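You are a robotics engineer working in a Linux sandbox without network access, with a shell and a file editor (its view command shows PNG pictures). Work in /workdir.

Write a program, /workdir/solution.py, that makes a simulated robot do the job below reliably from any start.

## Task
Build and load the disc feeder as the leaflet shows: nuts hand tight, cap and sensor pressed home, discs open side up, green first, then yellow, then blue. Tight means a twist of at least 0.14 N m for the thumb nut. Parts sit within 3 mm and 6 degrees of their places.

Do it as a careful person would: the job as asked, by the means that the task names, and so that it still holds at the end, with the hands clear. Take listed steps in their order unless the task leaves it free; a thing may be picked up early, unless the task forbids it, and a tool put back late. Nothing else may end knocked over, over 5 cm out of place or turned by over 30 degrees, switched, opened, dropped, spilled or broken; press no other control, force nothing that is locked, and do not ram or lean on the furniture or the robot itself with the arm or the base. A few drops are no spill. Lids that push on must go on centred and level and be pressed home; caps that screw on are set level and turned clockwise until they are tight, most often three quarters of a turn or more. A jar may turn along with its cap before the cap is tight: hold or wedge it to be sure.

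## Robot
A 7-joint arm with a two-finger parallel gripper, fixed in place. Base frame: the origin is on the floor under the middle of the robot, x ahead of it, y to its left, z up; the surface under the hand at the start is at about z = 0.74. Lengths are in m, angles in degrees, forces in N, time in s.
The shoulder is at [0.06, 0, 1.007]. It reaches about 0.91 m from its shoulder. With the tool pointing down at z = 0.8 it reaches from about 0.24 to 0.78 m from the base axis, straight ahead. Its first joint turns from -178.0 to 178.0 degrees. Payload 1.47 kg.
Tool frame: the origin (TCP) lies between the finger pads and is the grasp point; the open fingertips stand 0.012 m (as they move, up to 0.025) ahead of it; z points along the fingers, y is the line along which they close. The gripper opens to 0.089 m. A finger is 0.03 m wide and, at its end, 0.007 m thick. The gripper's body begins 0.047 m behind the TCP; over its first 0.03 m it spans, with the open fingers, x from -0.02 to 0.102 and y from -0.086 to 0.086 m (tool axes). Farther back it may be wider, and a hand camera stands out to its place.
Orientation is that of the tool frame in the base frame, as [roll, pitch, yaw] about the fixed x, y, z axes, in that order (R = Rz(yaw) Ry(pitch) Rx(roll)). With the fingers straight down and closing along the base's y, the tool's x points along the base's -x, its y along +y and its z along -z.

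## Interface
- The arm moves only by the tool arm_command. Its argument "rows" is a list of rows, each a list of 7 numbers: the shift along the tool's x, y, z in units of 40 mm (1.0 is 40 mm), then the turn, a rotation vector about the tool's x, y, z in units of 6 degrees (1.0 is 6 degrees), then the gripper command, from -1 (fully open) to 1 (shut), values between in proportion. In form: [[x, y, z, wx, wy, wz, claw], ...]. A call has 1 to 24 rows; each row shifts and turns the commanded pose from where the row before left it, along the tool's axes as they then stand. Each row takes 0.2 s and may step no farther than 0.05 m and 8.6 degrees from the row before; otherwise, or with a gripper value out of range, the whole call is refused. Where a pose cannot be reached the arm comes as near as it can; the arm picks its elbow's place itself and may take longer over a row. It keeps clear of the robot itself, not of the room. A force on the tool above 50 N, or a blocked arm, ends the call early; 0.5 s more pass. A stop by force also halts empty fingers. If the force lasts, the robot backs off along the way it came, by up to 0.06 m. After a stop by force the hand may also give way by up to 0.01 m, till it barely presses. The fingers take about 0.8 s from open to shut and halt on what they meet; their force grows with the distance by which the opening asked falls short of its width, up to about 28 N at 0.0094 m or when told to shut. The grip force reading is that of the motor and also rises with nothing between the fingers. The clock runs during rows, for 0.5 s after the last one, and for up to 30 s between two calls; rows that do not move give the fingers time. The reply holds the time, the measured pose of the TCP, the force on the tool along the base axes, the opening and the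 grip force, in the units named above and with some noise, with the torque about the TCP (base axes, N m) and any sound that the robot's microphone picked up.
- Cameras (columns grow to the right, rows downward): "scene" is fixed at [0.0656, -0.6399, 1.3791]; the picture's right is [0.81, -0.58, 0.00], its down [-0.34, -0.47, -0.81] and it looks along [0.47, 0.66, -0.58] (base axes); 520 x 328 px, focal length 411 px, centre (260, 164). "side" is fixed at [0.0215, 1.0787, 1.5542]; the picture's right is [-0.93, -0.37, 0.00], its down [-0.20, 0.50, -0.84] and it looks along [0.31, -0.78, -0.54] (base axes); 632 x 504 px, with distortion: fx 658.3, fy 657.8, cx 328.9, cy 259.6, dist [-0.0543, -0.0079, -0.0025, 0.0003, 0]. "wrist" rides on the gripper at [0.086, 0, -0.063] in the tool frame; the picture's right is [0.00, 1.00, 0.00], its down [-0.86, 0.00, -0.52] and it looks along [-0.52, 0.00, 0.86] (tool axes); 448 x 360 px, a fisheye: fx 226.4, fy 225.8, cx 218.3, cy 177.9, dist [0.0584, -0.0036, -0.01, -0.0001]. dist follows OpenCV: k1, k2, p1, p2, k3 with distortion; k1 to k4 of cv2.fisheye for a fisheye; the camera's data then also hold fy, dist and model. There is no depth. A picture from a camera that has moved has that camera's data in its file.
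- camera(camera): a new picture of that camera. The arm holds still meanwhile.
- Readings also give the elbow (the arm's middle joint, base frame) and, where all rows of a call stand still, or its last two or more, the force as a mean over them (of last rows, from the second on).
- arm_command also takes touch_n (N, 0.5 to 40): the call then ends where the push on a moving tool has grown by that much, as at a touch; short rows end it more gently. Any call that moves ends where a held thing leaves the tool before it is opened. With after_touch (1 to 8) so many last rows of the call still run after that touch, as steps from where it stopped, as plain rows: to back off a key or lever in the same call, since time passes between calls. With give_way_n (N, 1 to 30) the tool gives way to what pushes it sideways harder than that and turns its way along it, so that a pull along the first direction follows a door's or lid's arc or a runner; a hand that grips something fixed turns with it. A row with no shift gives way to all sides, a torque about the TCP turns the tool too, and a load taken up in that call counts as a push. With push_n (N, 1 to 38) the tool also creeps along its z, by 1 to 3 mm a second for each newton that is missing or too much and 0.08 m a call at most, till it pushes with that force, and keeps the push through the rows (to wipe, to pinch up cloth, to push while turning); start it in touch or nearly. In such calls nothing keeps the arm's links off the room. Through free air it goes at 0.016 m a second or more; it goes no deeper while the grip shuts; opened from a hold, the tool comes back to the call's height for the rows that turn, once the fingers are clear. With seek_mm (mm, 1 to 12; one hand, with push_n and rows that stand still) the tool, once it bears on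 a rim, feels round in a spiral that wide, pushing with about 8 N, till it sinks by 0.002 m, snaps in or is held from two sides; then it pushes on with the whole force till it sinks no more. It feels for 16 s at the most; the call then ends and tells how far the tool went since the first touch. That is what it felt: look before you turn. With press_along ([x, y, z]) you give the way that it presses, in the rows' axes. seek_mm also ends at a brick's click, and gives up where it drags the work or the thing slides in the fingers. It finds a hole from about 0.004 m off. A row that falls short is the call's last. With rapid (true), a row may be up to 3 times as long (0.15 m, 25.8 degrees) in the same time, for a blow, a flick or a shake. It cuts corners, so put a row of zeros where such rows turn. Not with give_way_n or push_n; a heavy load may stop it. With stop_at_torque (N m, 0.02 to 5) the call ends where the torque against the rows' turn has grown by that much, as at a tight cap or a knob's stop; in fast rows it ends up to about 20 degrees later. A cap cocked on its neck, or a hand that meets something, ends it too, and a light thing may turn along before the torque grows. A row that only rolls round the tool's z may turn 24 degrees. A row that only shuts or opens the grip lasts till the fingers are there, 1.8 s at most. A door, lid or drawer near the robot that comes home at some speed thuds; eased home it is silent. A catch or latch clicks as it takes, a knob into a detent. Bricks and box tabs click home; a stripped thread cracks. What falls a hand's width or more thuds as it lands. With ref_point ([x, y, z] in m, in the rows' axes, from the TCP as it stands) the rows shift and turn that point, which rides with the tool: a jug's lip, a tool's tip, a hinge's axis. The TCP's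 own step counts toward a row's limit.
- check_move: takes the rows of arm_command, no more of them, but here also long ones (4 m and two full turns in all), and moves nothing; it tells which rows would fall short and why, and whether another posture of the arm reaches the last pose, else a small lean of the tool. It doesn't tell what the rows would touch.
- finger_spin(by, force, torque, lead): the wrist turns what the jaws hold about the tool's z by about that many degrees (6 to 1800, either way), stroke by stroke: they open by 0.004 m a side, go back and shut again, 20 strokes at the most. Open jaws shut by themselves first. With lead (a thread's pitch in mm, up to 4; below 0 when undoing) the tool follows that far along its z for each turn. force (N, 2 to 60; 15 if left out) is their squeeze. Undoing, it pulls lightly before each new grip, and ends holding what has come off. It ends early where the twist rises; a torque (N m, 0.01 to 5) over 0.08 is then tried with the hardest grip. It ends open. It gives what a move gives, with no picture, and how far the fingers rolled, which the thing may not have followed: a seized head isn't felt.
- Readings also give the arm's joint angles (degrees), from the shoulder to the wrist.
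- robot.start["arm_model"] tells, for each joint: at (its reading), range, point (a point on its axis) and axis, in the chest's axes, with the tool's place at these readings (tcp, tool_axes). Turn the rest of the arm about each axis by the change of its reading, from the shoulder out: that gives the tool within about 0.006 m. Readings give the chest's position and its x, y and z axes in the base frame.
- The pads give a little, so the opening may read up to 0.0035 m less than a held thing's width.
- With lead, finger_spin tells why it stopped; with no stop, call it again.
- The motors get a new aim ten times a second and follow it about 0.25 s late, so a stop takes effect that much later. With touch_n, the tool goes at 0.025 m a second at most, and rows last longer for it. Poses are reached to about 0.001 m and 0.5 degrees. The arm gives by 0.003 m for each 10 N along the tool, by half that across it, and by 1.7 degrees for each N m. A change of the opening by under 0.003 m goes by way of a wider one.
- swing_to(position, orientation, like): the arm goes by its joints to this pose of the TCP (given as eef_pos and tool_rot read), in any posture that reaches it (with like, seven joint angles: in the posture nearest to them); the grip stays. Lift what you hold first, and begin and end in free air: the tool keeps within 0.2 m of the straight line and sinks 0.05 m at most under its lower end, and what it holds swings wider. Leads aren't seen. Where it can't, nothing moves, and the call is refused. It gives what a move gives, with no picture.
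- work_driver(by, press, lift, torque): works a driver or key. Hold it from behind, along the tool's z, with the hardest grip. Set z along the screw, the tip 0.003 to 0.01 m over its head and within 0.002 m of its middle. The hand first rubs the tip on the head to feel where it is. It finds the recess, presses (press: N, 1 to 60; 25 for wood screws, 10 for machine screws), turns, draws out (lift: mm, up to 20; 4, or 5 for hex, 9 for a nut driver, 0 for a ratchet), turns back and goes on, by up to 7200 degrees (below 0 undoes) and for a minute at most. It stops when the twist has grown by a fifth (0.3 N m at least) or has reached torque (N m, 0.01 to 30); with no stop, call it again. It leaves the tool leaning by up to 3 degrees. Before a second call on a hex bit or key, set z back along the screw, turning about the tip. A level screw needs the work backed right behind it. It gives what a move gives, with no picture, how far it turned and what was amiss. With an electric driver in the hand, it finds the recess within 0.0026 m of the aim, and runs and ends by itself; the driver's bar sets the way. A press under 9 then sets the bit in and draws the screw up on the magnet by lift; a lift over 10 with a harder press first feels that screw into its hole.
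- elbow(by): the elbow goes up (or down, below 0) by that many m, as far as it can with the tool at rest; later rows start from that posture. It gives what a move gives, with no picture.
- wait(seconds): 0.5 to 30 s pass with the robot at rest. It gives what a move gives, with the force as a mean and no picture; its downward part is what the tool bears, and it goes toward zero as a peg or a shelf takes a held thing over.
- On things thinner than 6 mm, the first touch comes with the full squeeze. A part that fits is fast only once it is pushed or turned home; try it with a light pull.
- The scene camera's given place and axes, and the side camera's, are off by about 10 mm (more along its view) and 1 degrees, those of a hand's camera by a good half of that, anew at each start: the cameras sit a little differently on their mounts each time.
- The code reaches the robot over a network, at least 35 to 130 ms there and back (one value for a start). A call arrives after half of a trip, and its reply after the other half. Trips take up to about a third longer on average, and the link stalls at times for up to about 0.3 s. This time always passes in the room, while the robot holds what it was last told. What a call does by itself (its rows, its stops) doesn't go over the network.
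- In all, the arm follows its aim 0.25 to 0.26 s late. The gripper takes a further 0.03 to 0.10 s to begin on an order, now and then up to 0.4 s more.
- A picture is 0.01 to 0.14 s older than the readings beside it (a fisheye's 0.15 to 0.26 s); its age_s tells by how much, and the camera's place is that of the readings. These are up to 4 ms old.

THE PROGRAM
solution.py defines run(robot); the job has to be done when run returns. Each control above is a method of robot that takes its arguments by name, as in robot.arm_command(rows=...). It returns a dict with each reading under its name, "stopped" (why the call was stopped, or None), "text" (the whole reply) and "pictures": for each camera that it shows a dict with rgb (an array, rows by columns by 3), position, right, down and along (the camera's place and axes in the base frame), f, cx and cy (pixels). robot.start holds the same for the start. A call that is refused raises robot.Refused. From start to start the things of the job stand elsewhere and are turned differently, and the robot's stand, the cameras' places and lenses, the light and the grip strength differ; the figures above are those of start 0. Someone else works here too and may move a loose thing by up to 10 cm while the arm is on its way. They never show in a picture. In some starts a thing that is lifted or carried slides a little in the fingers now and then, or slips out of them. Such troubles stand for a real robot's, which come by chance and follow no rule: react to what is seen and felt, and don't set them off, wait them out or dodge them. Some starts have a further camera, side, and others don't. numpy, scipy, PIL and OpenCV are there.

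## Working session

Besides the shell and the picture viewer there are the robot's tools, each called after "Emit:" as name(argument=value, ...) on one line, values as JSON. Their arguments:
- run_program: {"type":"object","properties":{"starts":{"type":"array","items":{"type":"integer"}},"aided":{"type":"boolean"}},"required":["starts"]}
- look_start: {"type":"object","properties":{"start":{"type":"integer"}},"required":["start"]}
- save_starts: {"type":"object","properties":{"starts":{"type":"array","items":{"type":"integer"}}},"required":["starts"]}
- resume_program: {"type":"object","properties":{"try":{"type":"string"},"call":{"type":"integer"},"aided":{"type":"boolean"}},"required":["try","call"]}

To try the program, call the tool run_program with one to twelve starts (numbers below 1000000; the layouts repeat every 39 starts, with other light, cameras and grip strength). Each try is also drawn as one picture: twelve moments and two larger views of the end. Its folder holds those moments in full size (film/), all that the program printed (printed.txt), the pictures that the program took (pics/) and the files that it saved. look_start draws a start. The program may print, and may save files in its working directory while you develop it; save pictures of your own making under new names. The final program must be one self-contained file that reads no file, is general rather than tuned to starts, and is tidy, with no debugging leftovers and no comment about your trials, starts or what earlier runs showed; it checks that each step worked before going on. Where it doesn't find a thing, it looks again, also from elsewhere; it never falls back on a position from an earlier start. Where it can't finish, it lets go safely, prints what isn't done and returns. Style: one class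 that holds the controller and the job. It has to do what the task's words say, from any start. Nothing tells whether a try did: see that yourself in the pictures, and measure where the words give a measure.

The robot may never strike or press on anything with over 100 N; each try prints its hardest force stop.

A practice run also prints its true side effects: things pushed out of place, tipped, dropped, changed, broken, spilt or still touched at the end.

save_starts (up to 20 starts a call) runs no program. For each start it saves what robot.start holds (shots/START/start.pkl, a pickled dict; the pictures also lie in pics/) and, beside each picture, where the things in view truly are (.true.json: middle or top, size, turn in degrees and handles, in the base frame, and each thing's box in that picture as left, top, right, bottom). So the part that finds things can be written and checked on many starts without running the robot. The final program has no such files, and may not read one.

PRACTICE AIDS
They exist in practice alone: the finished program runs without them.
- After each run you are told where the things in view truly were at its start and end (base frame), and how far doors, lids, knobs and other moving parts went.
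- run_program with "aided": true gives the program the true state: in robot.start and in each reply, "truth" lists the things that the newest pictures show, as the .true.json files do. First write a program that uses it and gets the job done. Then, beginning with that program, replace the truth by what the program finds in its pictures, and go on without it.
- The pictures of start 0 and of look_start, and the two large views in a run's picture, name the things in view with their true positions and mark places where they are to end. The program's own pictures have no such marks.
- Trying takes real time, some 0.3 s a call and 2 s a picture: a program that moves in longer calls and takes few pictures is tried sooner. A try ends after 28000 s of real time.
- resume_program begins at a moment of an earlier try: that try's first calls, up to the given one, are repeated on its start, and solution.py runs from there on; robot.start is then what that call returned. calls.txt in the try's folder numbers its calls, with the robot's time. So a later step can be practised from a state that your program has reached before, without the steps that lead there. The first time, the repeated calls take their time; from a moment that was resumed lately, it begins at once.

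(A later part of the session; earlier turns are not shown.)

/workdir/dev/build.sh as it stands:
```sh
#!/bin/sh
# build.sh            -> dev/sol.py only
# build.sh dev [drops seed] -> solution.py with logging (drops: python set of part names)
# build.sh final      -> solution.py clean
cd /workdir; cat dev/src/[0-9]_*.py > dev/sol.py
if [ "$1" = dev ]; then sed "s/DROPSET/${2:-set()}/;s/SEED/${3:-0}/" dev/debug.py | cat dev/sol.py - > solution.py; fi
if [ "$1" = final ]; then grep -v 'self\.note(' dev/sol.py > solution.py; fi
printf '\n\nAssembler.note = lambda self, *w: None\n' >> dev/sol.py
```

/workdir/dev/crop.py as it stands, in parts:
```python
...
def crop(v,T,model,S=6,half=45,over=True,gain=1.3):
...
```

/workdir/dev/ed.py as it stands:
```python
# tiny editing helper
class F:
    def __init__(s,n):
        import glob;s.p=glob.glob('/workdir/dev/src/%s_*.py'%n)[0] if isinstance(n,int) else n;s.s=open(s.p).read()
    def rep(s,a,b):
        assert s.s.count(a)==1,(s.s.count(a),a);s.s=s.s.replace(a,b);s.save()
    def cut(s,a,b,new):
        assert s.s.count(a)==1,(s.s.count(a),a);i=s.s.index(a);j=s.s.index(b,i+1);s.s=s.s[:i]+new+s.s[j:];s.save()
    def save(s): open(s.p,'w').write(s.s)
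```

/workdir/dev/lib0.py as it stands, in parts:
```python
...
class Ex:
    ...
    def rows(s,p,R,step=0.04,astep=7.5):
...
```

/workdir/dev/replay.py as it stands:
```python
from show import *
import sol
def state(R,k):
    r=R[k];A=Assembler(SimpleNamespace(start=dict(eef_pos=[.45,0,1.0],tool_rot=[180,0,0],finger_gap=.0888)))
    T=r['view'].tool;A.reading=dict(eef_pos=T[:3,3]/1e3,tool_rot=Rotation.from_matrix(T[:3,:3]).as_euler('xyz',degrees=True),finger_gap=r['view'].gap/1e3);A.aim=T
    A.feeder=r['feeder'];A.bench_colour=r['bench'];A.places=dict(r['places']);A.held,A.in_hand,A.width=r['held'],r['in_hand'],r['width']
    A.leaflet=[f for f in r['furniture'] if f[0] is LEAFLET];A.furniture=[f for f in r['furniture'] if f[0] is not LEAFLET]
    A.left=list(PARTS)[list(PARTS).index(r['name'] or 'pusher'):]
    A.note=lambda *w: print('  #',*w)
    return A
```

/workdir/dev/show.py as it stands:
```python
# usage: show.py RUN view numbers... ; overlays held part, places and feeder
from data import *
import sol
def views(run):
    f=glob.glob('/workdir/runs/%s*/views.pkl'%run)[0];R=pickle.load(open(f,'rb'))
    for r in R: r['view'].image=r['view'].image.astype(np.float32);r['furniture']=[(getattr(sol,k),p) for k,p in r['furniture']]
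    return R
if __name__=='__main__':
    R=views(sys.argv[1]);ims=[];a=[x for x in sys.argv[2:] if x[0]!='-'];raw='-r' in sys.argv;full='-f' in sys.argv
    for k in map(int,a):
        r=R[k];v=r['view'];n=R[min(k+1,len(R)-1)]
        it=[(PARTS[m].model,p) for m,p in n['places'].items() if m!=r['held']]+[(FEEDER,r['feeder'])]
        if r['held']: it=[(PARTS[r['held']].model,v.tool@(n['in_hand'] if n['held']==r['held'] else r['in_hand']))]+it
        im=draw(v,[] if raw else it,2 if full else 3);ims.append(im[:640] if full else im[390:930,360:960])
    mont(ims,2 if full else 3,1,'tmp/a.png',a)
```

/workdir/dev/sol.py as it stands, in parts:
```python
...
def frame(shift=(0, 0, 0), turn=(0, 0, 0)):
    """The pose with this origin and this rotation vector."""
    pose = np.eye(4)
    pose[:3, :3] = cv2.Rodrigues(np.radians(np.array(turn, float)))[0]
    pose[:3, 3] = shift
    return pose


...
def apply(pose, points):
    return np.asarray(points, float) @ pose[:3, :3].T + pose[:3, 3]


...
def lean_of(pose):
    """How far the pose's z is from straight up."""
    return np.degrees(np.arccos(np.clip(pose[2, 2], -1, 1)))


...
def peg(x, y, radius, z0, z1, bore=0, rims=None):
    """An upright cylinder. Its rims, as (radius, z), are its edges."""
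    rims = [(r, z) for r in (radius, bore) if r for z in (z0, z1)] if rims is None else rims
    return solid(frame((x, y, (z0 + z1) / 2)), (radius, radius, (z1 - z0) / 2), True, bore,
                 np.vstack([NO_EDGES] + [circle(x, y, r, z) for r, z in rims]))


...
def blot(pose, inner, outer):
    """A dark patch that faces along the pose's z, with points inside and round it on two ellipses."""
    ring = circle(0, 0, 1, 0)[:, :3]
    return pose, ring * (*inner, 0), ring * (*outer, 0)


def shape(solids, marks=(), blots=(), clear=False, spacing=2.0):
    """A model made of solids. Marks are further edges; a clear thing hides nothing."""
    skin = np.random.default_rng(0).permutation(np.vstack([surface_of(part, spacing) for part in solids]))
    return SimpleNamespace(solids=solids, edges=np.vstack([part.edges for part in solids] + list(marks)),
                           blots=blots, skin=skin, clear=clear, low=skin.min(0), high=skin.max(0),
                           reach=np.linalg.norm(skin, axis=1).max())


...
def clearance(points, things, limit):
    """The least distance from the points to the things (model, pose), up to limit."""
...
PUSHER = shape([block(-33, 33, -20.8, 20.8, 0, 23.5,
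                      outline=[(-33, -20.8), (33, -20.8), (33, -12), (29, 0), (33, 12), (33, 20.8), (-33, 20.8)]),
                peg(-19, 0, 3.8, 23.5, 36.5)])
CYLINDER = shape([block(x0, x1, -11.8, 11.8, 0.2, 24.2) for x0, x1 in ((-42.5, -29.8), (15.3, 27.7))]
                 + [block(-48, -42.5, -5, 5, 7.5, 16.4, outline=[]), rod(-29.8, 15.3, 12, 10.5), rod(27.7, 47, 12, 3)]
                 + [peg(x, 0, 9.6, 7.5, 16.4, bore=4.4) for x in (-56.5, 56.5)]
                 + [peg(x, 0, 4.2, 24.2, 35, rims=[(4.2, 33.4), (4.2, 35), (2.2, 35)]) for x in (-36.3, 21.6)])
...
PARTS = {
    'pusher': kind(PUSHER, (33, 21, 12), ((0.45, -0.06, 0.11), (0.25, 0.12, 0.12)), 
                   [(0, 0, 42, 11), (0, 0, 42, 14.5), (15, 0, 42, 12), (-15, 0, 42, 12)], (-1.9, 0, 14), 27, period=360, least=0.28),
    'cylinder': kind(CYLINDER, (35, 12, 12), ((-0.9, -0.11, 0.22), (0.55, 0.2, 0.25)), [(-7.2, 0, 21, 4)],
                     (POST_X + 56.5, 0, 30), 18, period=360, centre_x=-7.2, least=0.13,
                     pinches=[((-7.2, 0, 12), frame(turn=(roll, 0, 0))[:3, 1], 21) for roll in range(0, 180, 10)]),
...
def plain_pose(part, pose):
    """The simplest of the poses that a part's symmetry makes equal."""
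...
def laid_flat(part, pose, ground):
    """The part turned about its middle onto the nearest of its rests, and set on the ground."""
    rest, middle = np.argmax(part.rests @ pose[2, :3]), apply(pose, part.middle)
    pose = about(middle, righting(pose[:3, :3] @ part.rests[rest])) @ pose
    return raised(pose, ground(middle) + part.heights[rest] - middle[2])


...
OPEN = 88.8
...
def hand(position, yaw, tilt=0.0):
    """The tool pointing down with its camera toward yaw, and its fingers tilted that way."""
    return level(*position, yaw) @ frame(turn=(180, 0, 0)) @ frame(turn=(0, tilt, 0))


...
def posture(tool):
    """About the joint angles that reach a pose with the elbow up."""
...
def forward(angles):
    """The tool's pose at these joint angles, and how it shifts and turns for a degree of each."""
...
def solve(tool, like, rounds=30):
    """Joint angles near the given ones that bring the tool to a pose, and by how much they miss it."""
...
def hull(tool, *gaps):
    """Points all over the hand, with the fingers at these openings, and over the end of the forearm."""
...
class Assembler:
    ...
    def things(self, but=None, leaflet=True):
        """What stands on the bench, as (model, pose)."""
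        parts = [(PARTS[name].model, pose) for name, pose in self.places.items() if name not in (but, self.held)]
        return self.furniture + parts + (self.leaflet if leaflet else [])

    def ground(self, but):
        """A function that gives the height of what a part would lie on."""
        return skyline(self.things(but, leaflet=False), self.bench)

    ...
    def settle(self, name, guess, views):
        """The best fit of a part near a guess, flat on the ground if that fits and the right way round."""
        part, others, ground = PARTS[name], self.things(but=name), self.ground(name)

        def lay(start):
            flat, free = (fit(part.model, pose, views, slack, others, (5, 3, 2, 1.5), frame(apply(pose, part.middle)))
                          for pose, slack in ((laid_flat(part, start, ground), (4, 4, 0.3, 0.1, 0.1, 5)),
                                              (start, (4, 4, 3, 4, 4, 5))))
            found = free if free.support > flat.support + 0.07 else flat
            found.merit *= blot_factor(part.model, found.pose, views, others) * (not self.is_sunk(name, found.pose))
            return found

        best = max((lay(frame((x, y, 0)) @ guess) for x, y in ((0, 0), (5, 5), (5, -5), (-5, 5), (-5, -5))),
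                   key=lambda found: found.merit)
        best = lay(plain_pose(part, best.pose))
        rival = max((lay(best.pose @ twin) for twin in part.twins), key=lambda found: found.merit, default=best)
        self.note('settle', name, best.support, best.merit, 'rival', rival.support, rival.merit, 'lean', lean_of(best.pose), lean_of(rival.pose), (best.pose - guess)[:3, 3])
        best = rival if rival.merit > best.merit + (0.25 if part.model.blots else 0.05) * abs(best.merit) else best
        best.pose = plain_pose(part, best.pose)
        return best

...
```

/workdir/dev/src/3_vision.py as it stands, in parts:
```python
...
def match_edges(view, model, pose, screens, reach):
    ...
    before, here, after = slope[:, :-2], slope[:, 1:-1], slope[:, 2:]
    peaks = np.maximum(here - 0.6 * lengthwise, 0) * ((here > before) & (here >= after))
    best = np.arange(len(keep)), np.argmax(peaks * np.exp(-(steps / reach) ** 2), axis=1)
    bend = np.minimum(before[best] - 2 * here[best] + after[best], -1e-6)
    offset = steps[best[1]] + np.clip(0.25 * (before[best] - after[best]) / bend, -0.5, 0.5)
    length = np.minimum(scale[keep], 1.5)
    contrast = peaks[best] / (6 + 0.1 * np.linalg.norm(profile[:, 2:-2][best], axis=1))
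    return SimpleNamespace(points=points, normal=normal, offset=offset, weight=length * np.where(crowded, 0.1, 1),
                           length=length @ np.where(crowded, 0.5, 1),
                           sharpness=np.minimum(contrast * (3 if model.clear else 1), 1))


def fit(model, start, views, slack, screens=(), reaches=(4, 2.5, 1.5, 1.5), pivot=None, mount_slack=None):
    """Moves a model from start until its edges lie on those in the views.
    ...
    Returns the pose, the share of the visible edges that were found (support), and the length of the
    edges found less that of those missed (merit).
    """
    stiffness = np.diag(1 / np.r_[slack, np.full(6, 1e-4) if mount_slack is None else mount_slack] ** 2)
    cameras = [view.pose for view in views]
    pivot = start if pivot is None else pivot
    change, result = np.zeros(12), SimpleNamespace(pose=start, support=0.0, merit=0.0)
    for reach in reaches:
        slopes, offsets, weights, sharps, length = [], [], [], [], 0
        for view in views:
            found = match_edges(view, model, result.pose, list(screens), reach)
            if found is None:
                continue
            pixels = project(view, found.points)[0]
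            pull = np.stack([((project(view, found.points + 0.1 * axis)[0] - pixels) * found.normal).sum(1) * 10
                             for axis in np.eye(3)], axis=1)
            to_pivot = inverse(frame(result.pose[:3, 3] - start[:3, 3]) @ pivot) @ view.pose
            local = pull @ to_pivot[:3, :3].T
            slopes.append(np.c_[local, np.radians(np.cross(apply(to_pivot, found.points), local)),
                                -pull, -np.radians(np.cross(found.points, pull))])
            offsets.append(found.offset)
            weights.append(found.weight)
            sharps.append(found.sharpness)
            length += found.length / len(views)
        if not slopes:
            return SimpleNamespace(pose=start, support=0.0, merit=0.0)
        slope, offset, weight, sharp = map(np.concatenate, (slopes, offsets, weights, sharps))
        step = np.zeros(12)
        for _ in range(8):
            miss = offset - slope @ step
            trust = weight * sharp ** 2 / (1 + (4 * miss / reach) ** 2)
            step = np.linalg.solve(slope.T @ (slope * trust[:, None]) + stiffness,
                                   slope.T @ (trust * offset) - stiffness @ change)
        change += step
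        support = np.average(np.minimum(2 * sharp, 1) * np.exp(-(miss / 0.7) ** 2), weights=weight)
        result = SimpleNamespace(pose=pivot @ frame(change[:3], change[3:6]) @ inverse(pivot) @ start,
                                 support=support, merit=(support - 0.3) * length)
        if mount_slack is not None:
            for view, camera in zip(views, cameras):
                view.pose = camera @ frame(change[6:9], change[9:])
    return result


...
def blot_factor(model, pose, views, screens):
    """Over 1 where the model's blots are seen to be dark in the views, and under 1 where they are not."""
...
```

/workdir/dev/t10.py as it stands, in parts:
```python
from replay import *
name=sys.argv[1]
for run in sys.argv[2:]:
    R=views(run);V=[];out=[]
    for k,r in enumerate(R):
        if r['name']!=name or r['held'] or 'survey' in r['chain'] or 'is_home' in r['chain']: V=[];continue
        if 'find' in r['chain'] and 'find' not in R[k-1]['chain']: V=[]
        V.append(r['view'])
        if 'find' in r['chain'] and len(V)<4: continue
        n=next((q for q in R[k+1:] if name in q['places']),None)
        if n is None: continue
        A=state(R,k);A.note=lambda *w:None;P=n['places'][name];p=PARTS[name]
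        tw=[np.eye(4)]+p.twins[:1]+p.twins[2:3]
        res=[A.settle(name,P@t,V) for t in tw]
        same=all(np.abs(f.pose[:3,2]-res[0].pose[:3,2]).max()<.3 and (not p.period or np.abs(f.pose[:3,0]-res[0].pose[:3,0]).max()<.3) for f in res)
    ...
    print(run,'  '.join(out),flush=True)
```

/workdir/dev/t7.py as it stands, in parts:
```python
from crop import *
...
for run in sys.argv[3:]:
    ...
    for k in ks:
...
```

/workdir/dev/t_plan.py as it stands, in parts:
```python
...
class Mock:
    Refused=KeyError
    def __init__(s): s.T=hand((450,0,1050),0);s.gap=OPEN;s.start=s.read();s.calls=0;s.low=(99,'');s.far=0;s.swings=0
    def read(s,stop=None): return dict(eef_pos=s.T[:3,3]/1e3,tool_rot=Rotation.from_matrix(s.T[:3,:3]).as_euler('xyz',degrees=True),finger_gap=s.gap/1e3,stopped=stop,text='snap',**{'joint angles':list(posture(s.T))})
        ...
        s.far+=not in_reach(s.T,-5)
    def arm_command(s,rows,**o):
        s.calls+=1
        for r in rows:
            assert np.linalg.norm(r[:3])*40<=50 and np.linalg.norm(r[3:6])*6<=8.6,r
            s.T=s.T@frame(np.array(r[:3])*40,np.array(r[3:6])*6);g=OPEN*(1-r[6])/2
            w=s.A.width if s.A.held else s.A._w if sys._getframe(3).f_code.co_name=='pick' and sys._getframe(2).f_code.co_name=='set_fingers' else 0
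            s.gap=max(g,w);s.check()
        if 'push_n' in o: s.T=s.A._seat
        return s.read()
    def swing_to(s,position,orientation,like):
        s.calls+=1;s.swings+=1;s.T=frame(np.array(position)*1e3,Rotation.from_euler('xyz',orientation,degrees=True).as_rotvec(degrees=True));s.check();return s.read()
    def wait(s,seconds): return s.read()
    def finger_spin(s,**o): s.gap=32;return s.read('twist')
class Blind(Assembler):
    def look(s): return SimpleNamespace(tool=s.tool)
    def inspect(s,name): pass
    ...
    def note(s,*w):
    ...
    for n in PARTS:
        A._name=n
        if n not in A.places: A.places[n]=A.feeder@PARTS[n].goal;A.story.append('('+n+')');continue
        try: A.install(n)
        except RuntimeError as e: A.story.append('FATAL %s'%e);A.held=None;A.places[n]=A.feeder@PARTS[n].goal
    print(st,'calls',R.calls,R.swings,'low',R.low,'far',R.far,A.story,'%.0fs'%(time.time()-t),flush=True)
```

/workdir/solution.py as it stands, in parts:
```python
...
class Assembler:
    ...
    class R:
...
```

View /workdir/tmp/a.png

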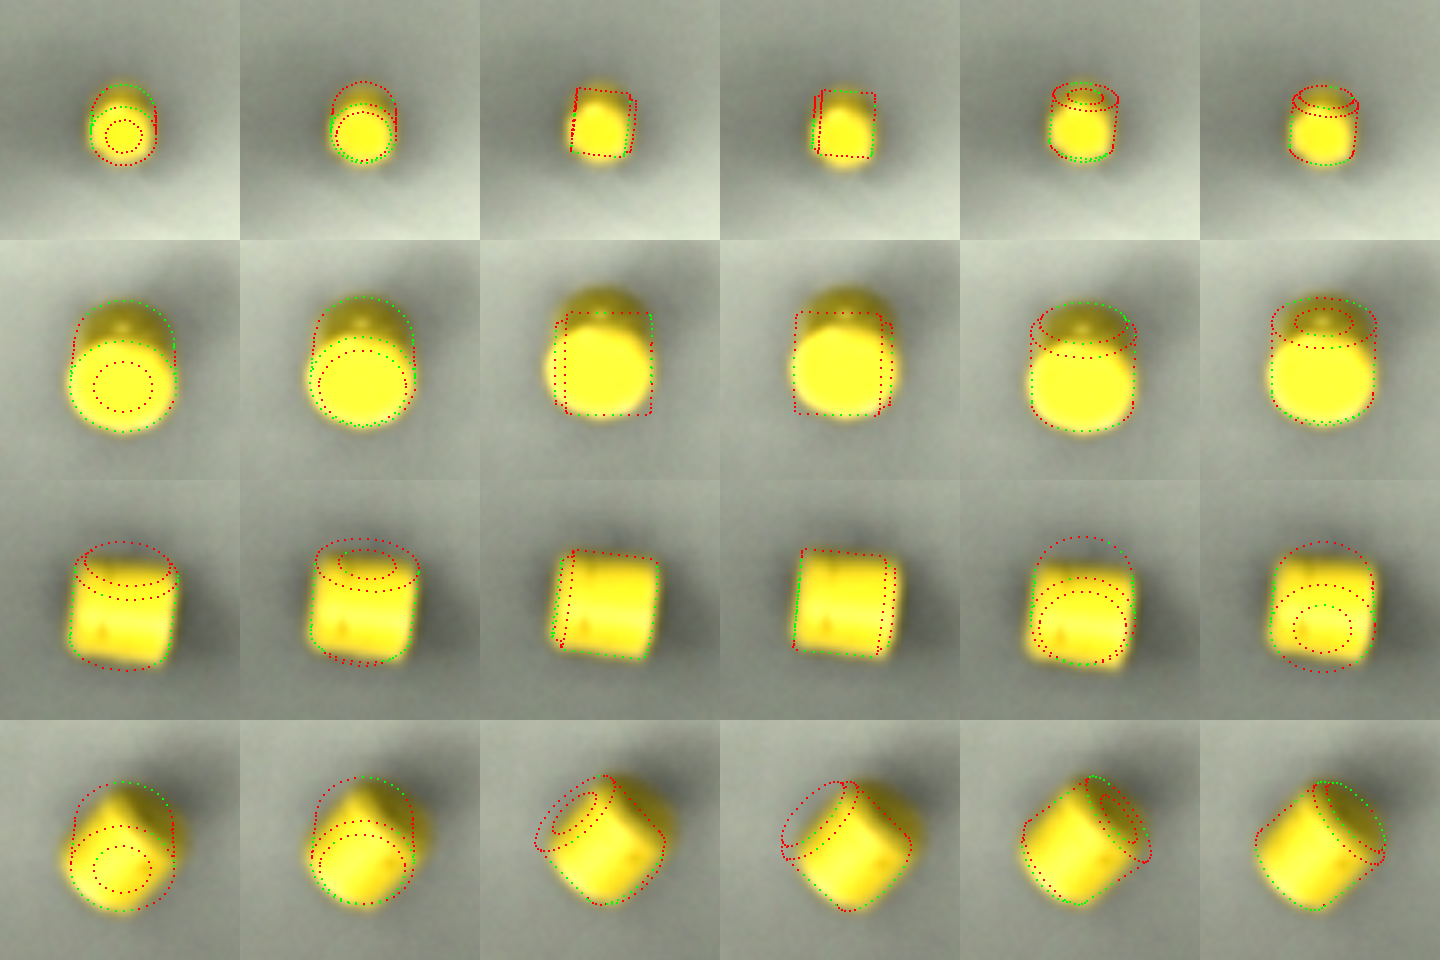

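```bash
cd /workdir && python3 - <<'E'
import sys;sys.path.insert(0,'/workdir/dev')
from ed import F
f=F(2)
f.cut("CAP = shape","NUT = shape","""CAP = shape([peg(0, 0, 8, 0, 14.6, rims=[(4.6, 0), (8, 0), (7.4, 14.6)])],
            blots=[blot(frame(turn=(180, 0, 0)), (2, 2), (6.3, 6.3))])
""")
E
dev/build.sh; export OMP_NUM_THREADS=1; (python3 dev/t10.py cap 020_start12 020_start27 > tmp/o1) & (python3 dev/t10.py sensor 020_start12 020_start34 020_start37 > tmp/o2;  python3 dev/t10.py cap 020_start1/ 019_start6 >> tmp/o2); wait; cat tmp/o1 tmp/o2
```

```text
020_start12 103(1):4 x1.0  104(2):5 x1.0  109(4):180 x5.0  110(5):180 x6.0  111(6):180 x7.1  114(1):180 x2.2  115(2):180 x3.1  118(1):95/94/90? x1.0  119(2):96 x1.0  122(1):3 x1.0  123(2):4 x1.0  127(4):0 x1.0  128(5):0 x1.0  129(6):6 x1.0  132(1):84/87/89? x1.9  133(2):90 x1.8  136(1):5 x1.0  137(2):6 x1.0  141(4):0 x1.0  142(5):0 x1.0  143(6):0 x1.0  146(1):90 x2.2  147(2):90 x1.8  151(4):90/90/90? x1.0  152(5):90 x2.0  153(6):90 x1.8
020_start27 38(1):3 x1.0  39(2):6 x1.0  42(1):88 x1.0  43(2):91/90/90? x1.0  46(1):180 x2.2  47(2):180 x3.1  50(1):94/92/92? x1.0  51(2):94 x1.0  54(1):8 x1.0  55(2):90/7/4? x1.0  59(4):0 x1.0  60(5):5 x1.0  61(6):6 x1.0  64(1):86/87/90? x1.0  65(2):90 x1.0  68(1):5 x1.0  69(2):6/7/86? x1.0  72(1):86/87/90? x1.0  73(2):90/90/90? x1.0  77(4):90 x1.0  78(5):98/99/90? x1.2  79(6):90 x1.0  83(4):90/90/90? x1.3  84(5):100/99/90? x1.4  85(6):90 x1.4  89(4):90/90/90? x1.4  90(5):90/90/90? x1.0  91(6):87/90/90? x1.0  94(1):180 x2.2  95(2):180 x3.1  98(1):180 x2.2  99(2):180 x3.1  102(1):0 x1.0  103(2):0 x1.0  107(4):0 x1.0  108(5):90 x0.9
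020_start12 32(1):0 x1.2  33(2):0 x1.1  36(1):90/173/90? x1.9  37(2):90 x8.4  41(4):90 x2.2  42(5):90 x4.1  43(6):90 x7.0  46(1):180 x9.1  47(2):180 x13.3  51(4):180 x31.6  52(5):180 x58.1  53(6):180 x108.7  60(1):180 x8.9  61(2):180 x19.5  65(4):180 x36.0  66(5):180 x65.0  67(6):180 x120.5  71(4):180 x36.0  72(5):180 x65.5  73(6):180 x121.2  77(4):180 x36.0  78(5):180 x42.3  79(6):180 x68.9  82(1):90 x2.2  83(2):90 x3.0  86(1):2 x1.0  87(2):0 x1.0
020_start34 30(1):0/0/0? x1.0  31(2):0/0/0? x1.0  35(4):0 x1.5  36(5):0 x1.4  37(6):0 x1.4
020_start37 26(1):97/83/97? x0.9  27(2):0/90/90? x1.0  31(4):0 x1.2  32(5):0 x1.2  33(6):0 x1.2  36(1):0 x1.8  37(2):0 x1.5Traceback (most recent call last):
  File "/workdir/dev/t10.py", line 4, in <module>
    R=views(run);V=[];out=[]
  File "/workdir/dev/show.py", line 5, in views
    f=glob.glob('/workdir/runs/%s*/views.pkl'%run)[0];R=pickle.load(open(f,'rb'))
      ~~~~~~~~~~~~~~~~~~~~~~~~~~~~~~~~~~~~~~~~~~~~^^^
IndexError: list index out of range
```

```bash
cd /workdir && python3 - <<'E'
import sys;sys.path.insert(0,'/workdir/dev')
from ed import F
f=F(2)
f.cut("CAP = shape","NUT = shape","""CAP = shape([peg(0, 0, 8, 0, 13, rims=[(4.6, 0), (8, 0), (8, 13)]), peg(0, 0, 6.8, 13, 14.6, rims=[(6.8, 14.6)])],
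            blots=[blot(frame(turn=(180, 0, 0)), (2, 2), (6.3, 6.3))])
""")
f=F(6)
f.rep("""            found = free if free.support > flat.support + 0.07 else flat
""","""            propped = np.ptp(ground(apply(free.pose, part.corners))) > 2 or part.model in (PUSHER, CYLINDER)
            found = free if free.support > flat.support + (0.07 if propped else 0.2) else flat
""")
E
dev/build.sh; export OMP_NUM_THREADS=1; (python3 dev/t10.py cap 020_start12 020_start34 > tmp/o1) & (python3 dev/t10.py cap  020_start27 019_start6 > tmp/o2); wait; cat tmp/o1 tmp/o2; python3 dev/t7.py cap 24 020_start34 020_start27:72-110
```

```text
Traceback (most recent call last):
  File "/workdir/dev/t10.py", line 14, in <module>
    res=[A.settle(name,P@t,V) for t in tw]
         ~~~~~~~~^^^^^^^^^^^^
  File "/workdir/dev/sol.py", line 1234, in settle
    best = max((lay(frame((x, y, 0)) @ guess) for x, y in ((0, 0), (5, 5), (5, -5), (-5, 5), (-5, -5))),
  File "/workdir/dev/sol.py", line 1234, in <genexpr>
    best = max((lay(frame((x, y, 0)) @ guess) for x, y in ((0, 0), (5, 5), (5, -5), (-5, 5), (-5, -5))),
                ~~~^^^^^^^^^^^^^^^^^^^^^^^^^^
  File "/workdir/dev/sol.py", line 1229, in lay
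    propped = np.ptp(ground(apply(free.pose, part.corners))) > 2 or part.model in (PUSHER, CYLINDER)
                                                                    ^^^^^^^^^^^^^^^^^^^^^^^^^^^^^^^^
ValueError: The truth value of an array with more than one element is ambiguous. Use a.any() or a.all()
Traceback (most recent call last):
  File "/workdir/dev/t10.py", line 14, in <module>
    res=[A.settle(name,P@t,V) for t in tw]
         ~~~~~~~~^^^^^^^^^^^^
  File "/workdir/dev/sol.py", line 1234, in settle
    best = max((lay(frame((x, y, 0)) @ guess) for x, y in ((0, 0), (5, 5), (5, -5), (-5, 5), (-5, -5))),
  File "/workdir/dev/sol.py", line 1234, in <genexpr>
    best = max((lay(frame((x, y, 0)) @ guess) for x, y in ((0, 0), (5, 5), (5, -5), (-5, 5), (-5, -5))),
                ~~~^^^^^^^^^^^^^^^^^^^^^^^^^^
  File "/workdir/dev/sol.py", line 1229, in lay
    propped = np.ptp(ground(apply(free.pose, part.corners))) > 2 or part.model in (PUSHER, CYLINDER)
                                                                    ^^^^^^^^^^^^^^^^^^^^^^^^^^^^^^^^
ValueError: The truth value of an array with more than one element is ambiguous. Use a.any() or a.all()
```

View /workdir/tmp/a.png

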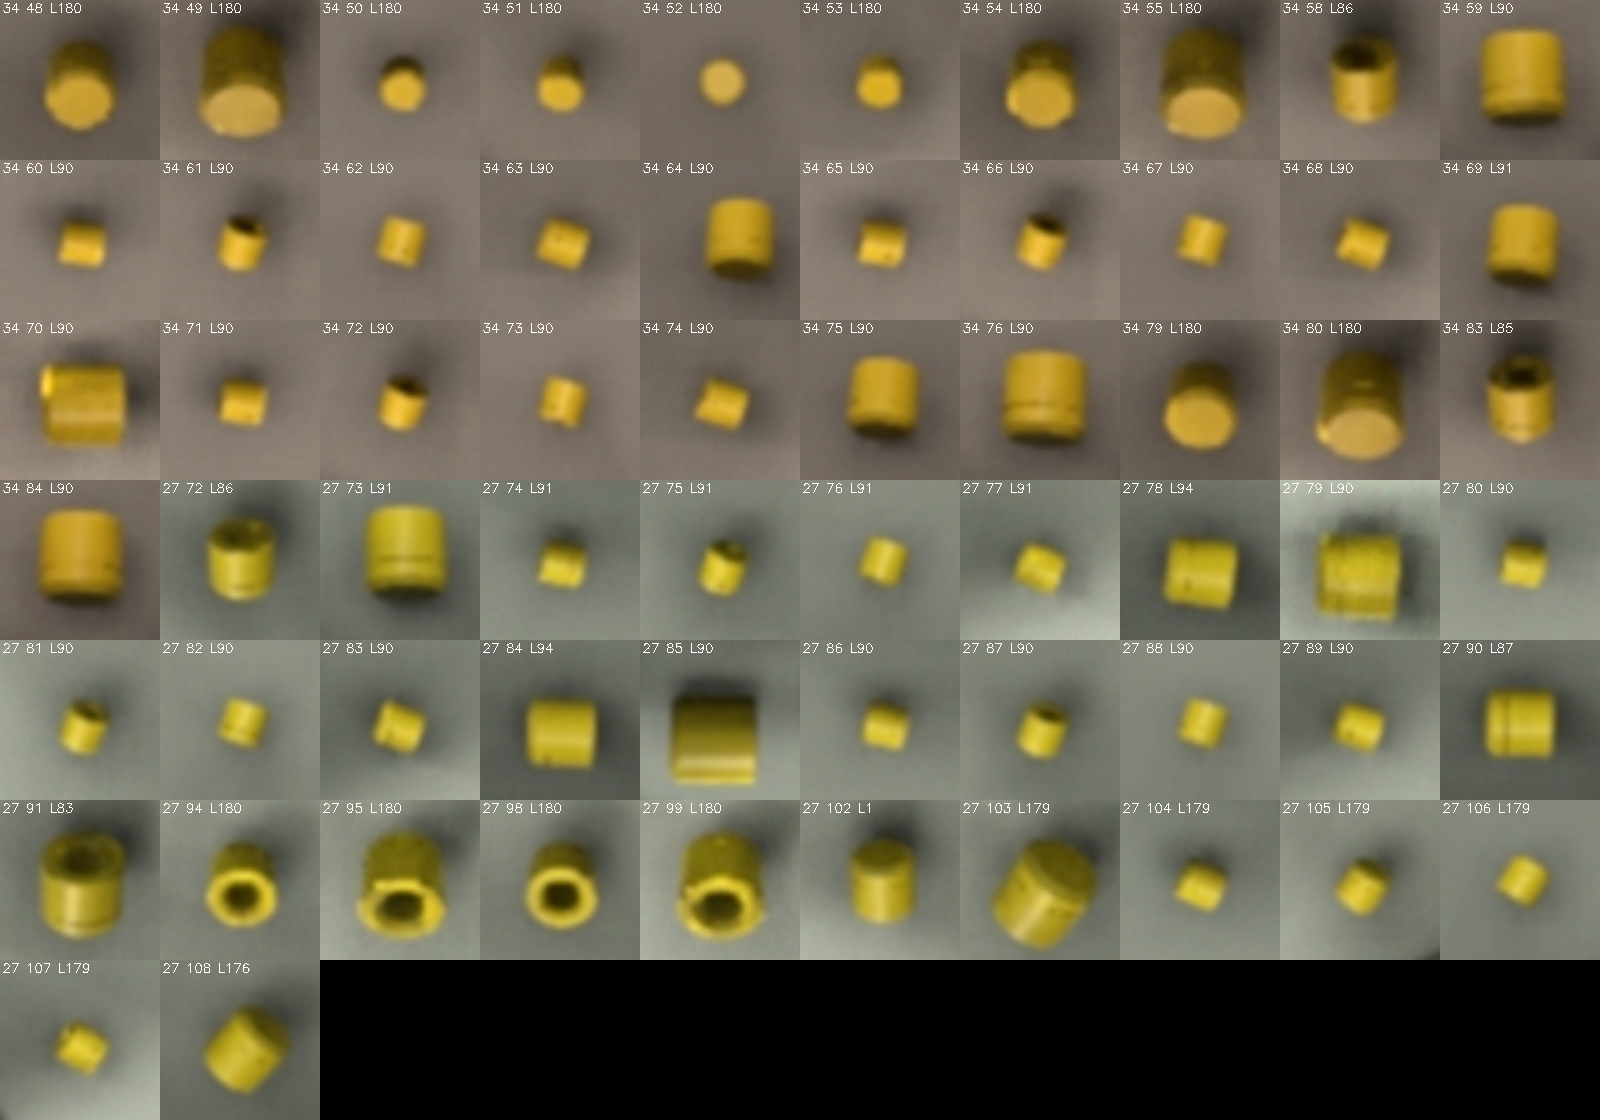

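```bash
cd /workdir && python3 - <<'E'
import sys;sys.path.insert(0,'/workdir/dev')
from ed import F
f=F(6)
f.rep(""" > 2 or part.model in (PUSHER, CYLINDER)
""",""" > 2 or abs(lean_of(free.pose) - lean_of(flat.pose)) > 11
""")
f=F(5)
f.rep("""        turns = [] if reversible else [frame(turn=turn) for turn in ((180, 0, 0), (90, 0, 0), (-90, 0, 0), (0, 90, 0), (0, -90, 0))]
""","""        turns = [frame(turn=turn) for turn in [(180, 0, 0), *90 * axes[:-1:2], *-90 * axes[:-1:2]] if not reversible]
""")
f.rep("""for turn in turns if np.abs(np.abs(apply(turn, core)) - core).max() < 1.5],""","""for turn in turns if np.abs(np.linalg.norm(turn[:3, :3] * core, axis=1) - core).max() < 1.5],""")
E
dev/build.sh; export OMP_NUM_THREADS=1; python3 -c "
import sys;sys.path.insert(0,'dev')
from sol import *
print({n:len(p.twins) for n,p in PARTS.items()})"; (python3 dev/t10.py cap 020_start12 020_start34 > tmp/o1) & (python3 dev/t10.py cap  020_start27 019_start6 > tmp/o2); wait; cat tmp/o1 tmp/o2
```

```text
{'pusher': 3, 'cylinder': 7, 'sensor': 7, 'bridge': 3, 'cap': 13, 'first nut': 0, 'second nut': 0, 'tube': 0, 'green disc': 1, 'yellow disc': 1, 'blue disc': 1}
020_start12 103(1):0 x1.0  104(2):0/0/31? x1.0  109(4):180 x5.0  110(5):180 x6.0  111(6):180 x7.1  114(1):180 x2.2  115(2):180 x3.1  118(1):90/90/59? x1.0  119(2):90 x1.0  122(1):0 x1.0  123(2):0 x1.0  127(4):0 x1.0  128(5):0 x1.0  129(6):0 x1.0  132(1):90 x2.2  133(2):90 x1.8  136(1):0 x1.0  137(2):0 x1.0  141(4):0 x1.0  142(5):0 x1.0  143(6):0 x1.0  146(1):90 x2.2  147(2):90 x1.8  151(4):90/90/90? x1.0  152(5):90 x2.0  153(6):90 x1.9
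020_start34 48(1):0 x1.0  49(2):0 x1.0  53(4):0 x1.0  54(5):0 x1.0  55(6):0 x1.0  58(1):0/0/90? x1.0  59(2):90 x1.8  63(4):90 x1.5  64(5):90 x1.4  68(4):90 x1.5  69(5):90 x1.4  70(6):90 x1.3  74(4):90 x1.5  75(5):90 x1.4  76(6):90 x1.4  79(1):0 x1.0  80(2):0 x1.0  83(1):90 x2.2  84(2):90 x1.8
020_start27 38(1):0 x1.0  39(2):0 x1.0  42(1):90 x2.2  43(2):90 x3.1  46(1):180/180/0? x2.2  47(2):180 x3.1  50(1):90/90/90? x1.0  51(2):90 x1.0  54(1):0 x1.0  55(2):0 x1.0  59(4):0 x1.0  60(5):0 x1.0  61(6):0 x1.0  64(1):0/0/90? x1.0  65(2):0/90/0? x1.0  68(1):0 x1.0  69(2):0 x1.0  72(1):90 x2.2  73(2):90 x1.7  77(4):91 x1.2  78(5):90/92/92? x1.0  79(6):90/90/90? x1.0  83(4):90 x1.5  84(5):90 x1.4  85(6):90 x1.4  89(4):90 x1.4  90(5):90 x1.3  91(6):90 x1.8  94(1):180/180/0? x2.2  95(2):180 x3.1  98(1):180 x2.2  99(2):180 x3.1  102(1):0/90/0? x1.0  103(2):90/90/0? x1.0  107(4):90/90/0? x1.0  108(5):90/90/0? x0.9
019_start6 38(1):0 x1.0  39(2):0 x1.0
```

```bash
cd /workdir && cat > dev/t11.py <<'E'
from replay import *
from crop import crop
name=sys.argv[1];ims=[]
for spec in sys.argv[2:]:
    run,spec=spec.split(':');R=views(run)
    a,b=map(int,spec.split('-'));V=[R[k]['view'] for k in range(a,b+1)];A=state(R,b);p=PARTS[name];P=next(q for q in R[b+1:] if name in q['places'])['places'][name];o=A.things(but=name);g=A.ground(name)
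    P=plain_pose(p,P);L=[]
    for t in [np.eye(4)]+p.twins:
      for sh in ((0,0),(2,2),(2,-2),(-2,2),(-2,-2)):
        s=laid_flat(p,frame((*sh,0))@P@t,g);f=fit(p.model,s,V,(4,4,.3,.1,.1,5),o,(5,3,2,1.5),frame(apply(s,p.middle)));f.b=blot_factor(p.model,f.pose,V,o);f.sh=sh;L.append(f)
    L.sort(key=lambda f:-f.merit*f.b);K=[]
    for f in L:
        if all(np.abs(f.pose[:3,2]-k.pose[:3,2]).max()>.3 for k in K): K.append(f)
    for f in K[:4]:
        print(spec,'lean %.0f sup %.2f merit %.1f blot %.2f'%(lean_of(f.pose),f.support,f.merit,f.b),f.sh,apply(f.pose,p.middle).round(1))
        ims.append(cv2.resize(crop(V[-1],f.pose,p.model,5,24 if name=='cap' else 48,True,1.5),(240,240)))
cv2.imwrite('tmp/a.png',np.vstack([np.hstack(ims[i:i+4]) for i in range(0,len(ims),4)]))
E
OMP_NUM_THREADS=1 python3 dev/t11.py cap 020_start34:58-58 020_start27:64-65 020_start27:102-103 020_start27:46-46
```

```text
58-58 lean 0 sup 0.64 merit 23.6 blot 1.00 (-2, 2) [180.3 451.2 751.1]
58-58 lean 90 sup 0.42 merit 9.8 blot 2.23 (-2, 2) [180.6 452.7 751.8]
58-58 lean 90 sup 0.55 merit 14.4 blot 1.00 (0, 0) [179.3 450.  751.8]
58-58 lean 90 sup 0.48 merit 10.1 blot 1.00 (-2, 2) [179.5 449.8 751.8]
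64-65 lean 0 sup 0.63 merit 20.0 blot 1.00 (-2, -2) [317.5 391.2 751. ]
64-65 lean 90 sup 0.49 merit 15.8 blot 1.00 (-2, -2) [318.7 392.  751.6]
64-65 lean 90 sup 0.53 merit 15.5 blot 1.00 (-2, 2) [318.4 391.5 751.7]
64-65 lean 90 sup 0.56 merit 22.0 blot 0.67 (2, 2) [318.6 392.  751.8]
102-103 lean 90 sup 0.63 merit 31.2 blot 1.00 (2, 2) [339.8 371.3 751.6]
102-103 lean 90 sup 0.64 merit 35.0 blot 0.56 (-2, 2) [338.4 370.6 751.6]
102-103 lean 0 sup 0.46 merit 12.6 blot 1.00 (2, 2) [338.  370.9 751. ]
102-103 lean 90 sup 0.39 merit 8.2 blot 1.00 (2, 2) [339.4 370.8 751.6]
46-46 lean 180 sup 0.77 merit 42.0 blot 2.23 (-2, -2) [319.5 410.5 751. ]
46-46 lean 0 sup 0.74 merit 30.1 blot 1.00 (-2, 2) [318.9 409.5 751. ]
46-46 lean 90 sup 0.56 merit 21.1 blot 1.00 (2, 2) [319.5 411.  751.7]
46-46 lean 90 sup 0.58 merit 16.4 blot 1.00 (0, 0) [320.3 412.5 751.7]
```

View /workdir/tmp/a.png

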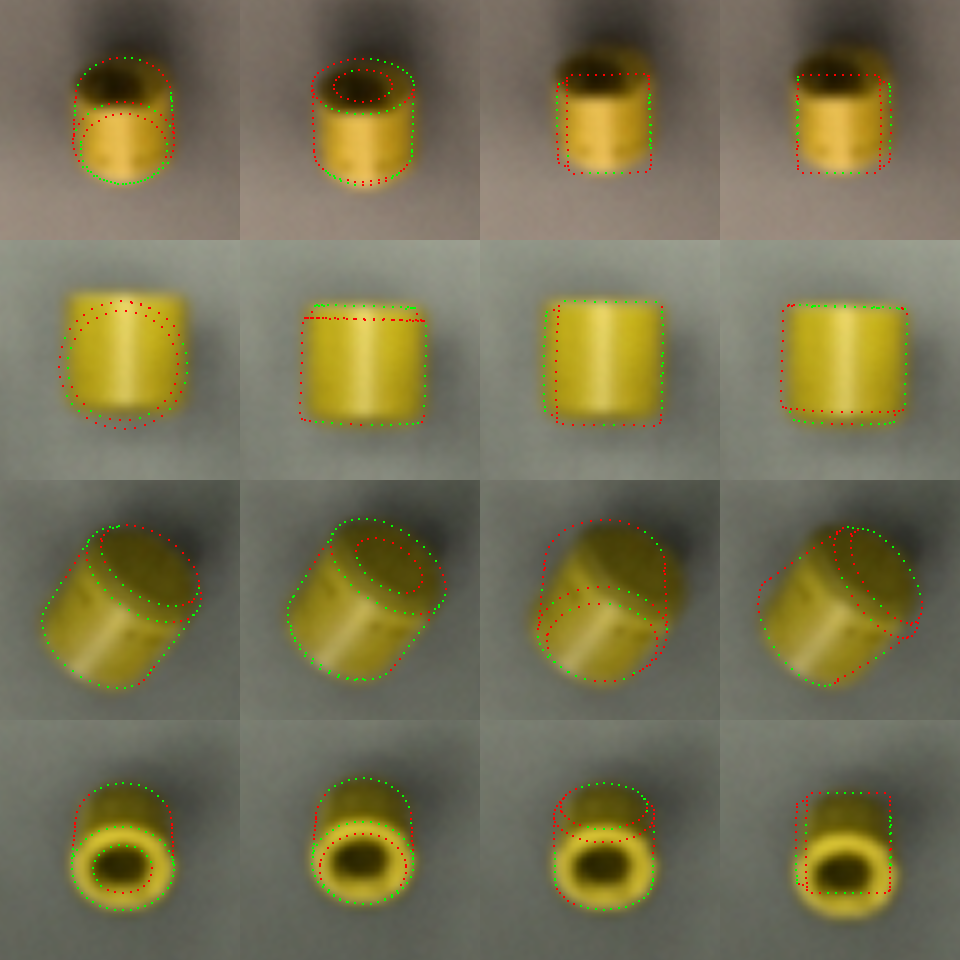

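```bash
cd /workdir && python3 - <<'E'
import sys;sys.path.insert(0,'/workdir/dev')
from ed import F
f=F(3)
f.rep("length=length @ np.where(crowded, 0.5, 1),","length=length * np.where(crowded, 0.5, 1),")
f.rep("slopes, offsets, weights, sharps, length = [], [], [], [], 0","rows = []")
f.cut("            slopes.append(","        step = np.zeros(12)","""            slope = np.c_[local, np.radians(np.cross(apply(to_pivot, found.points), local)),
                          -pull, -np.radians(np.cross(found.points, pull))]
            rows.append((slope, found.offset, found.weight, found.length, found.sharpness))
        if not rows:
            return SimpleNamespace(pose=start, support=0.0, merit=0.0)
        slope, offset, weight, length, sharp = map(np.concatenate, zip(*rows))
""")
f.rep("support = np.average(np.minimum(2 * sharp, 1) * np.exp(-(miss / 0.7) ** 2), weights=weight)","match = np.minimum(2 * sharp, 1) * np.exp(-(miss / 0.7) ** 2)")
f.rep("support=support, merit=(support - 0.3) * length)","support=np.average(match, weights=weight), merit=(match - 0.3) @ length / len(views))")
E
dev/build.sh; export OMP_NUM_THREADS=1; (python3 dev/t10.py cap 020_start12 020_start34 > tmp/o1) & (python3 dev/t10.py cap  020_start27 019_start6 > tmp/o2; python3 dev/t10.py sensor 020_start37 020_start34 >> tmp/o2;  python3 dev/t10.py pusher 020_start12 >> tmp/o2); wait; cat tmp/o1 tmp/o2 | sed 's/ x[0-9.]*//g'
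```

```text
020_start12 103(1):0  104(2):0  109(4):180  110(5):180  111(6):180  114(1):180  115(2):180  118(1):90/90/59?  119(2):90  122(1):0  123(2):0  127(4):0  128(5):0  129(6):0  132(1):90  133(2):90  136(1):0  137(2):0  141(4):0  142(5):0  143(6):0  146(1):90  147(2):90  151(4):90  152(5):90  153(6):90
020_start34 48(1):0  49(2):0  53(4):0  54(5):0  55(6):0  58(1):90/0/90?  59(2):90  63(4):90  64(5):90  68(4):90  69(5):90  70(6):90  74(4):90  75(5):90  76(6):90  79(1):0  80(2):0  83(1):90  84(2):90
020_start27 38(1):0  39(2):0  42(1):90  43(2):90  46(1):180  47(2):180  50(1):90/90/90?  51(2):90  54(1):0  55(2):0  59(4):0  60(5):0  61(6):0  64(1):90/90/118?  65(2):90/90/90?  68(1):0  69(2):0  72(1):90  73(2):90  77(4):91  78(5):90/92/92?  79(6):90/90/90?  83(4):90  84(5):90  85(6):90  89(4):90  90(5):90  91(6):90  94(1):180/180/0?  95(2):180  98(1):180  99(2):180  102(1):0/90/0?  103(2):90/90/0?  107(4):90/0/0?  108(5):90/90/0?
019_start6 38(1):0  39(2):0
020_start37 26(1):0/0/0?  27(2):0/0/0?  31(4):0  32(5):0  33(6):0  36(1):0  37(2):0
020_start34 30(1):0/0/0?  31(2):0/0/0?  35(4):0  36(5):0  37(6):0
020_start12 14(1):0  15(2):0  19(4):0  20(5):0  21(6):0
```

```bash
cd /workdir && python3 - <<'E'
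import sys;sys.path.insert(0,'/workdir/dev')
from ed import F
f=F(6)
f.cut("        best = max((lay(frame((x, y, 0)) @ guess)","        self.note('settle'","""        def shuffle(start, step):
            shifts = step * np.array([(0, 0, 0), (1, 1, 0), (1, -1, 0), (-1, 1, 0), (-1, -1, 0)])
            return max((lay(frame(shift) @ start) for shift in shifts), key=lambda found: found.merit)

        best = shuffle(plain_pose(part, shuffle(guess, 5).pose), 1.5)
        rivals = sorted((lay(best.pose @ twin) for twin in part.twins), key=lambda found: -found.merit)
        rival = max((shuffle(found.pose, 2) for found in rivals[:3]), key=lambda found: found.merit, default=best)
""")
f=F('/workdir/dev/t_plan.py')
f.cut("    def __init__(s)","    def arm_command","""    def __init__(s): s.T=hand((450,0,1050),0);s.q=posture(s.T);s.gap=OPEN;s.start=s.read();s.calls=0;s.low=(99,'');s.far=0;s.swings=0;s.j=np.zeros(7);s.high=0
    def read(s,stop=None): return dict(eef_pos=s.T[:3,3]/1e3,tool_rot=Rotation.from_matrix(s.T[:3,:3]).as_euler('xyz',degrees=True),finger_gap=s.gap/1e3,stopped=stop,text='snap',contact_force=[0,0,0],**{'joint angles':list(s.q)})
    def check(s,who):
        A=s.A;P=hull(s.T,s.gap)
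        if who!='travel': s.q,m=solve(s.T,s.q);s.far+=m>1;return
        c=min(clearance(P,A.things(),10),P[:,2].min()-740+9)
        if c<s.low[0]: s.low=(round(float(c),1),A._name+':'+sys._getframe(4).f_code.co_name)
        s.j=np.maximum(s.j,np.abs(s.q))
        if A.held:
            P=apply(s.T@A.in_hand,PARTS[A.held].corners);c=clearance(P,A.things(),10)+3
            if c<s.low[0]: s.low=(round(float(c),1),A._name+':cargo')
""")
f.rep("s.gap=max(g,w);s.check()","s.gap=max(g,w);s.check('rows')")
f.cut("    def swing_to","    def wait","""    def swing_to(s,position,orientation,like):
        s.calls+=1;s.swings+=1;T=frame(np.array(position)*1e3,Rotation.from_euler('xyz',orientation,degrees=True).as_rotvec(degrees=True));q0=s.q;q1,m=solve(T,like);s.far+=m>1
        who=sys._getframe(2).f_code.co_name
        for t in np.linspace(0,1,int(np.abs(q1-q0).max()/3)+2)[1:]: s.q=q0+(q1-q0)*t;s.T=forward(s.q)[0];s.check(who)
        s.T=T;s.q=q1;return s.read()
""")
f.rep("""        A._name=n
""","""        A._name=n;A.left=list(PARTS)[list(PARTS).index(n):]
""")
f.rep("'far',R.far,","'far',R.far,'j3,5',R.j[[2,4]].round(),")
E
dev/build.sh; export OMP_NUM_THREADS=1; (timeout 550 python3 dev/t_plan.py 1 12 14 37 17 > tmp/o1 2>&1) & (timeout 550 python3 dev/t_plan.py 27 9 34 10 7 > tmp/o2 2>&1); wait; cat tmp/o1 tmp/o2 | cut -c1-330
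```

```text
1 calls 295 195 low (9.3, 'bridge:approach') far 0 j3,5 [0. 1.] ['tube:tilt10', 'tube:park(10,0)'] 54s
12 calls 271 179 low (10.0, 'pusher:hover') far 0 j3,5 [56.  7.] ['sensor:tilt36', 'second:tilt20'] 35s
14 calls 312 204 low (-1.4, 'pusher:hover') far 0 j3,5 [8. 2.] ['pusher:tilt36', 'pusher:park(35,1)', 'tube:tilt52', 'tube:park(52,0)'] 59s
37 calls 304 196 low (10.0, 'pusher:hover') far 0 j3,5 [5. 1.] ['sensor:tilt10', 'sensor:park(10,0)', 'second:tilt36', 'tube:tilt10', 'tube:park(10,0)'] 79s
17 calls 255 163 low (6.0, 'sensor:approach') far 0 j3,5 [0. 0.] ['green :tilt28', 'green :park(28,0)', 'FATAL the hand has no room to grip the blue disc'] 36s
27 calls 307 207 low (-1.5, 'first nut:hover') far 0 j3,5 [2. 4.] ['second:tilt10', 'yellow:tilt20', 'yellow:park(20,0)'] 39s
9 calls 245 153 low (10.0, 'pusher:hover') far 0 j3,5 [3. 2.] ['FATAL the hand has no room to grip the tube', 'yellow:tilt20', 'yellow:park(20,0)'] 47s
34 calls 285 185 low (4.6, 'bridge:approach') far 0 j3,5 [39. 32.] ['cylind:tilt44', 'sensor:tilt28', 'yellow:tilt10', 'yellow:park(10,0)'] 70s
10 calls 275 175 low (10.0, 'pusher:hover') far 0 j3,5 [21. 27.] ['bridge:tilt44', 'green :tilt10', 'green :park(10,0)'] 50s
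7 calls 280 180 low (10.0, 'pusher:hover') far 0 j3,5 [14.  5.] ['pusher:tilt36', 'pusher:park(35,1)'] 48s
```

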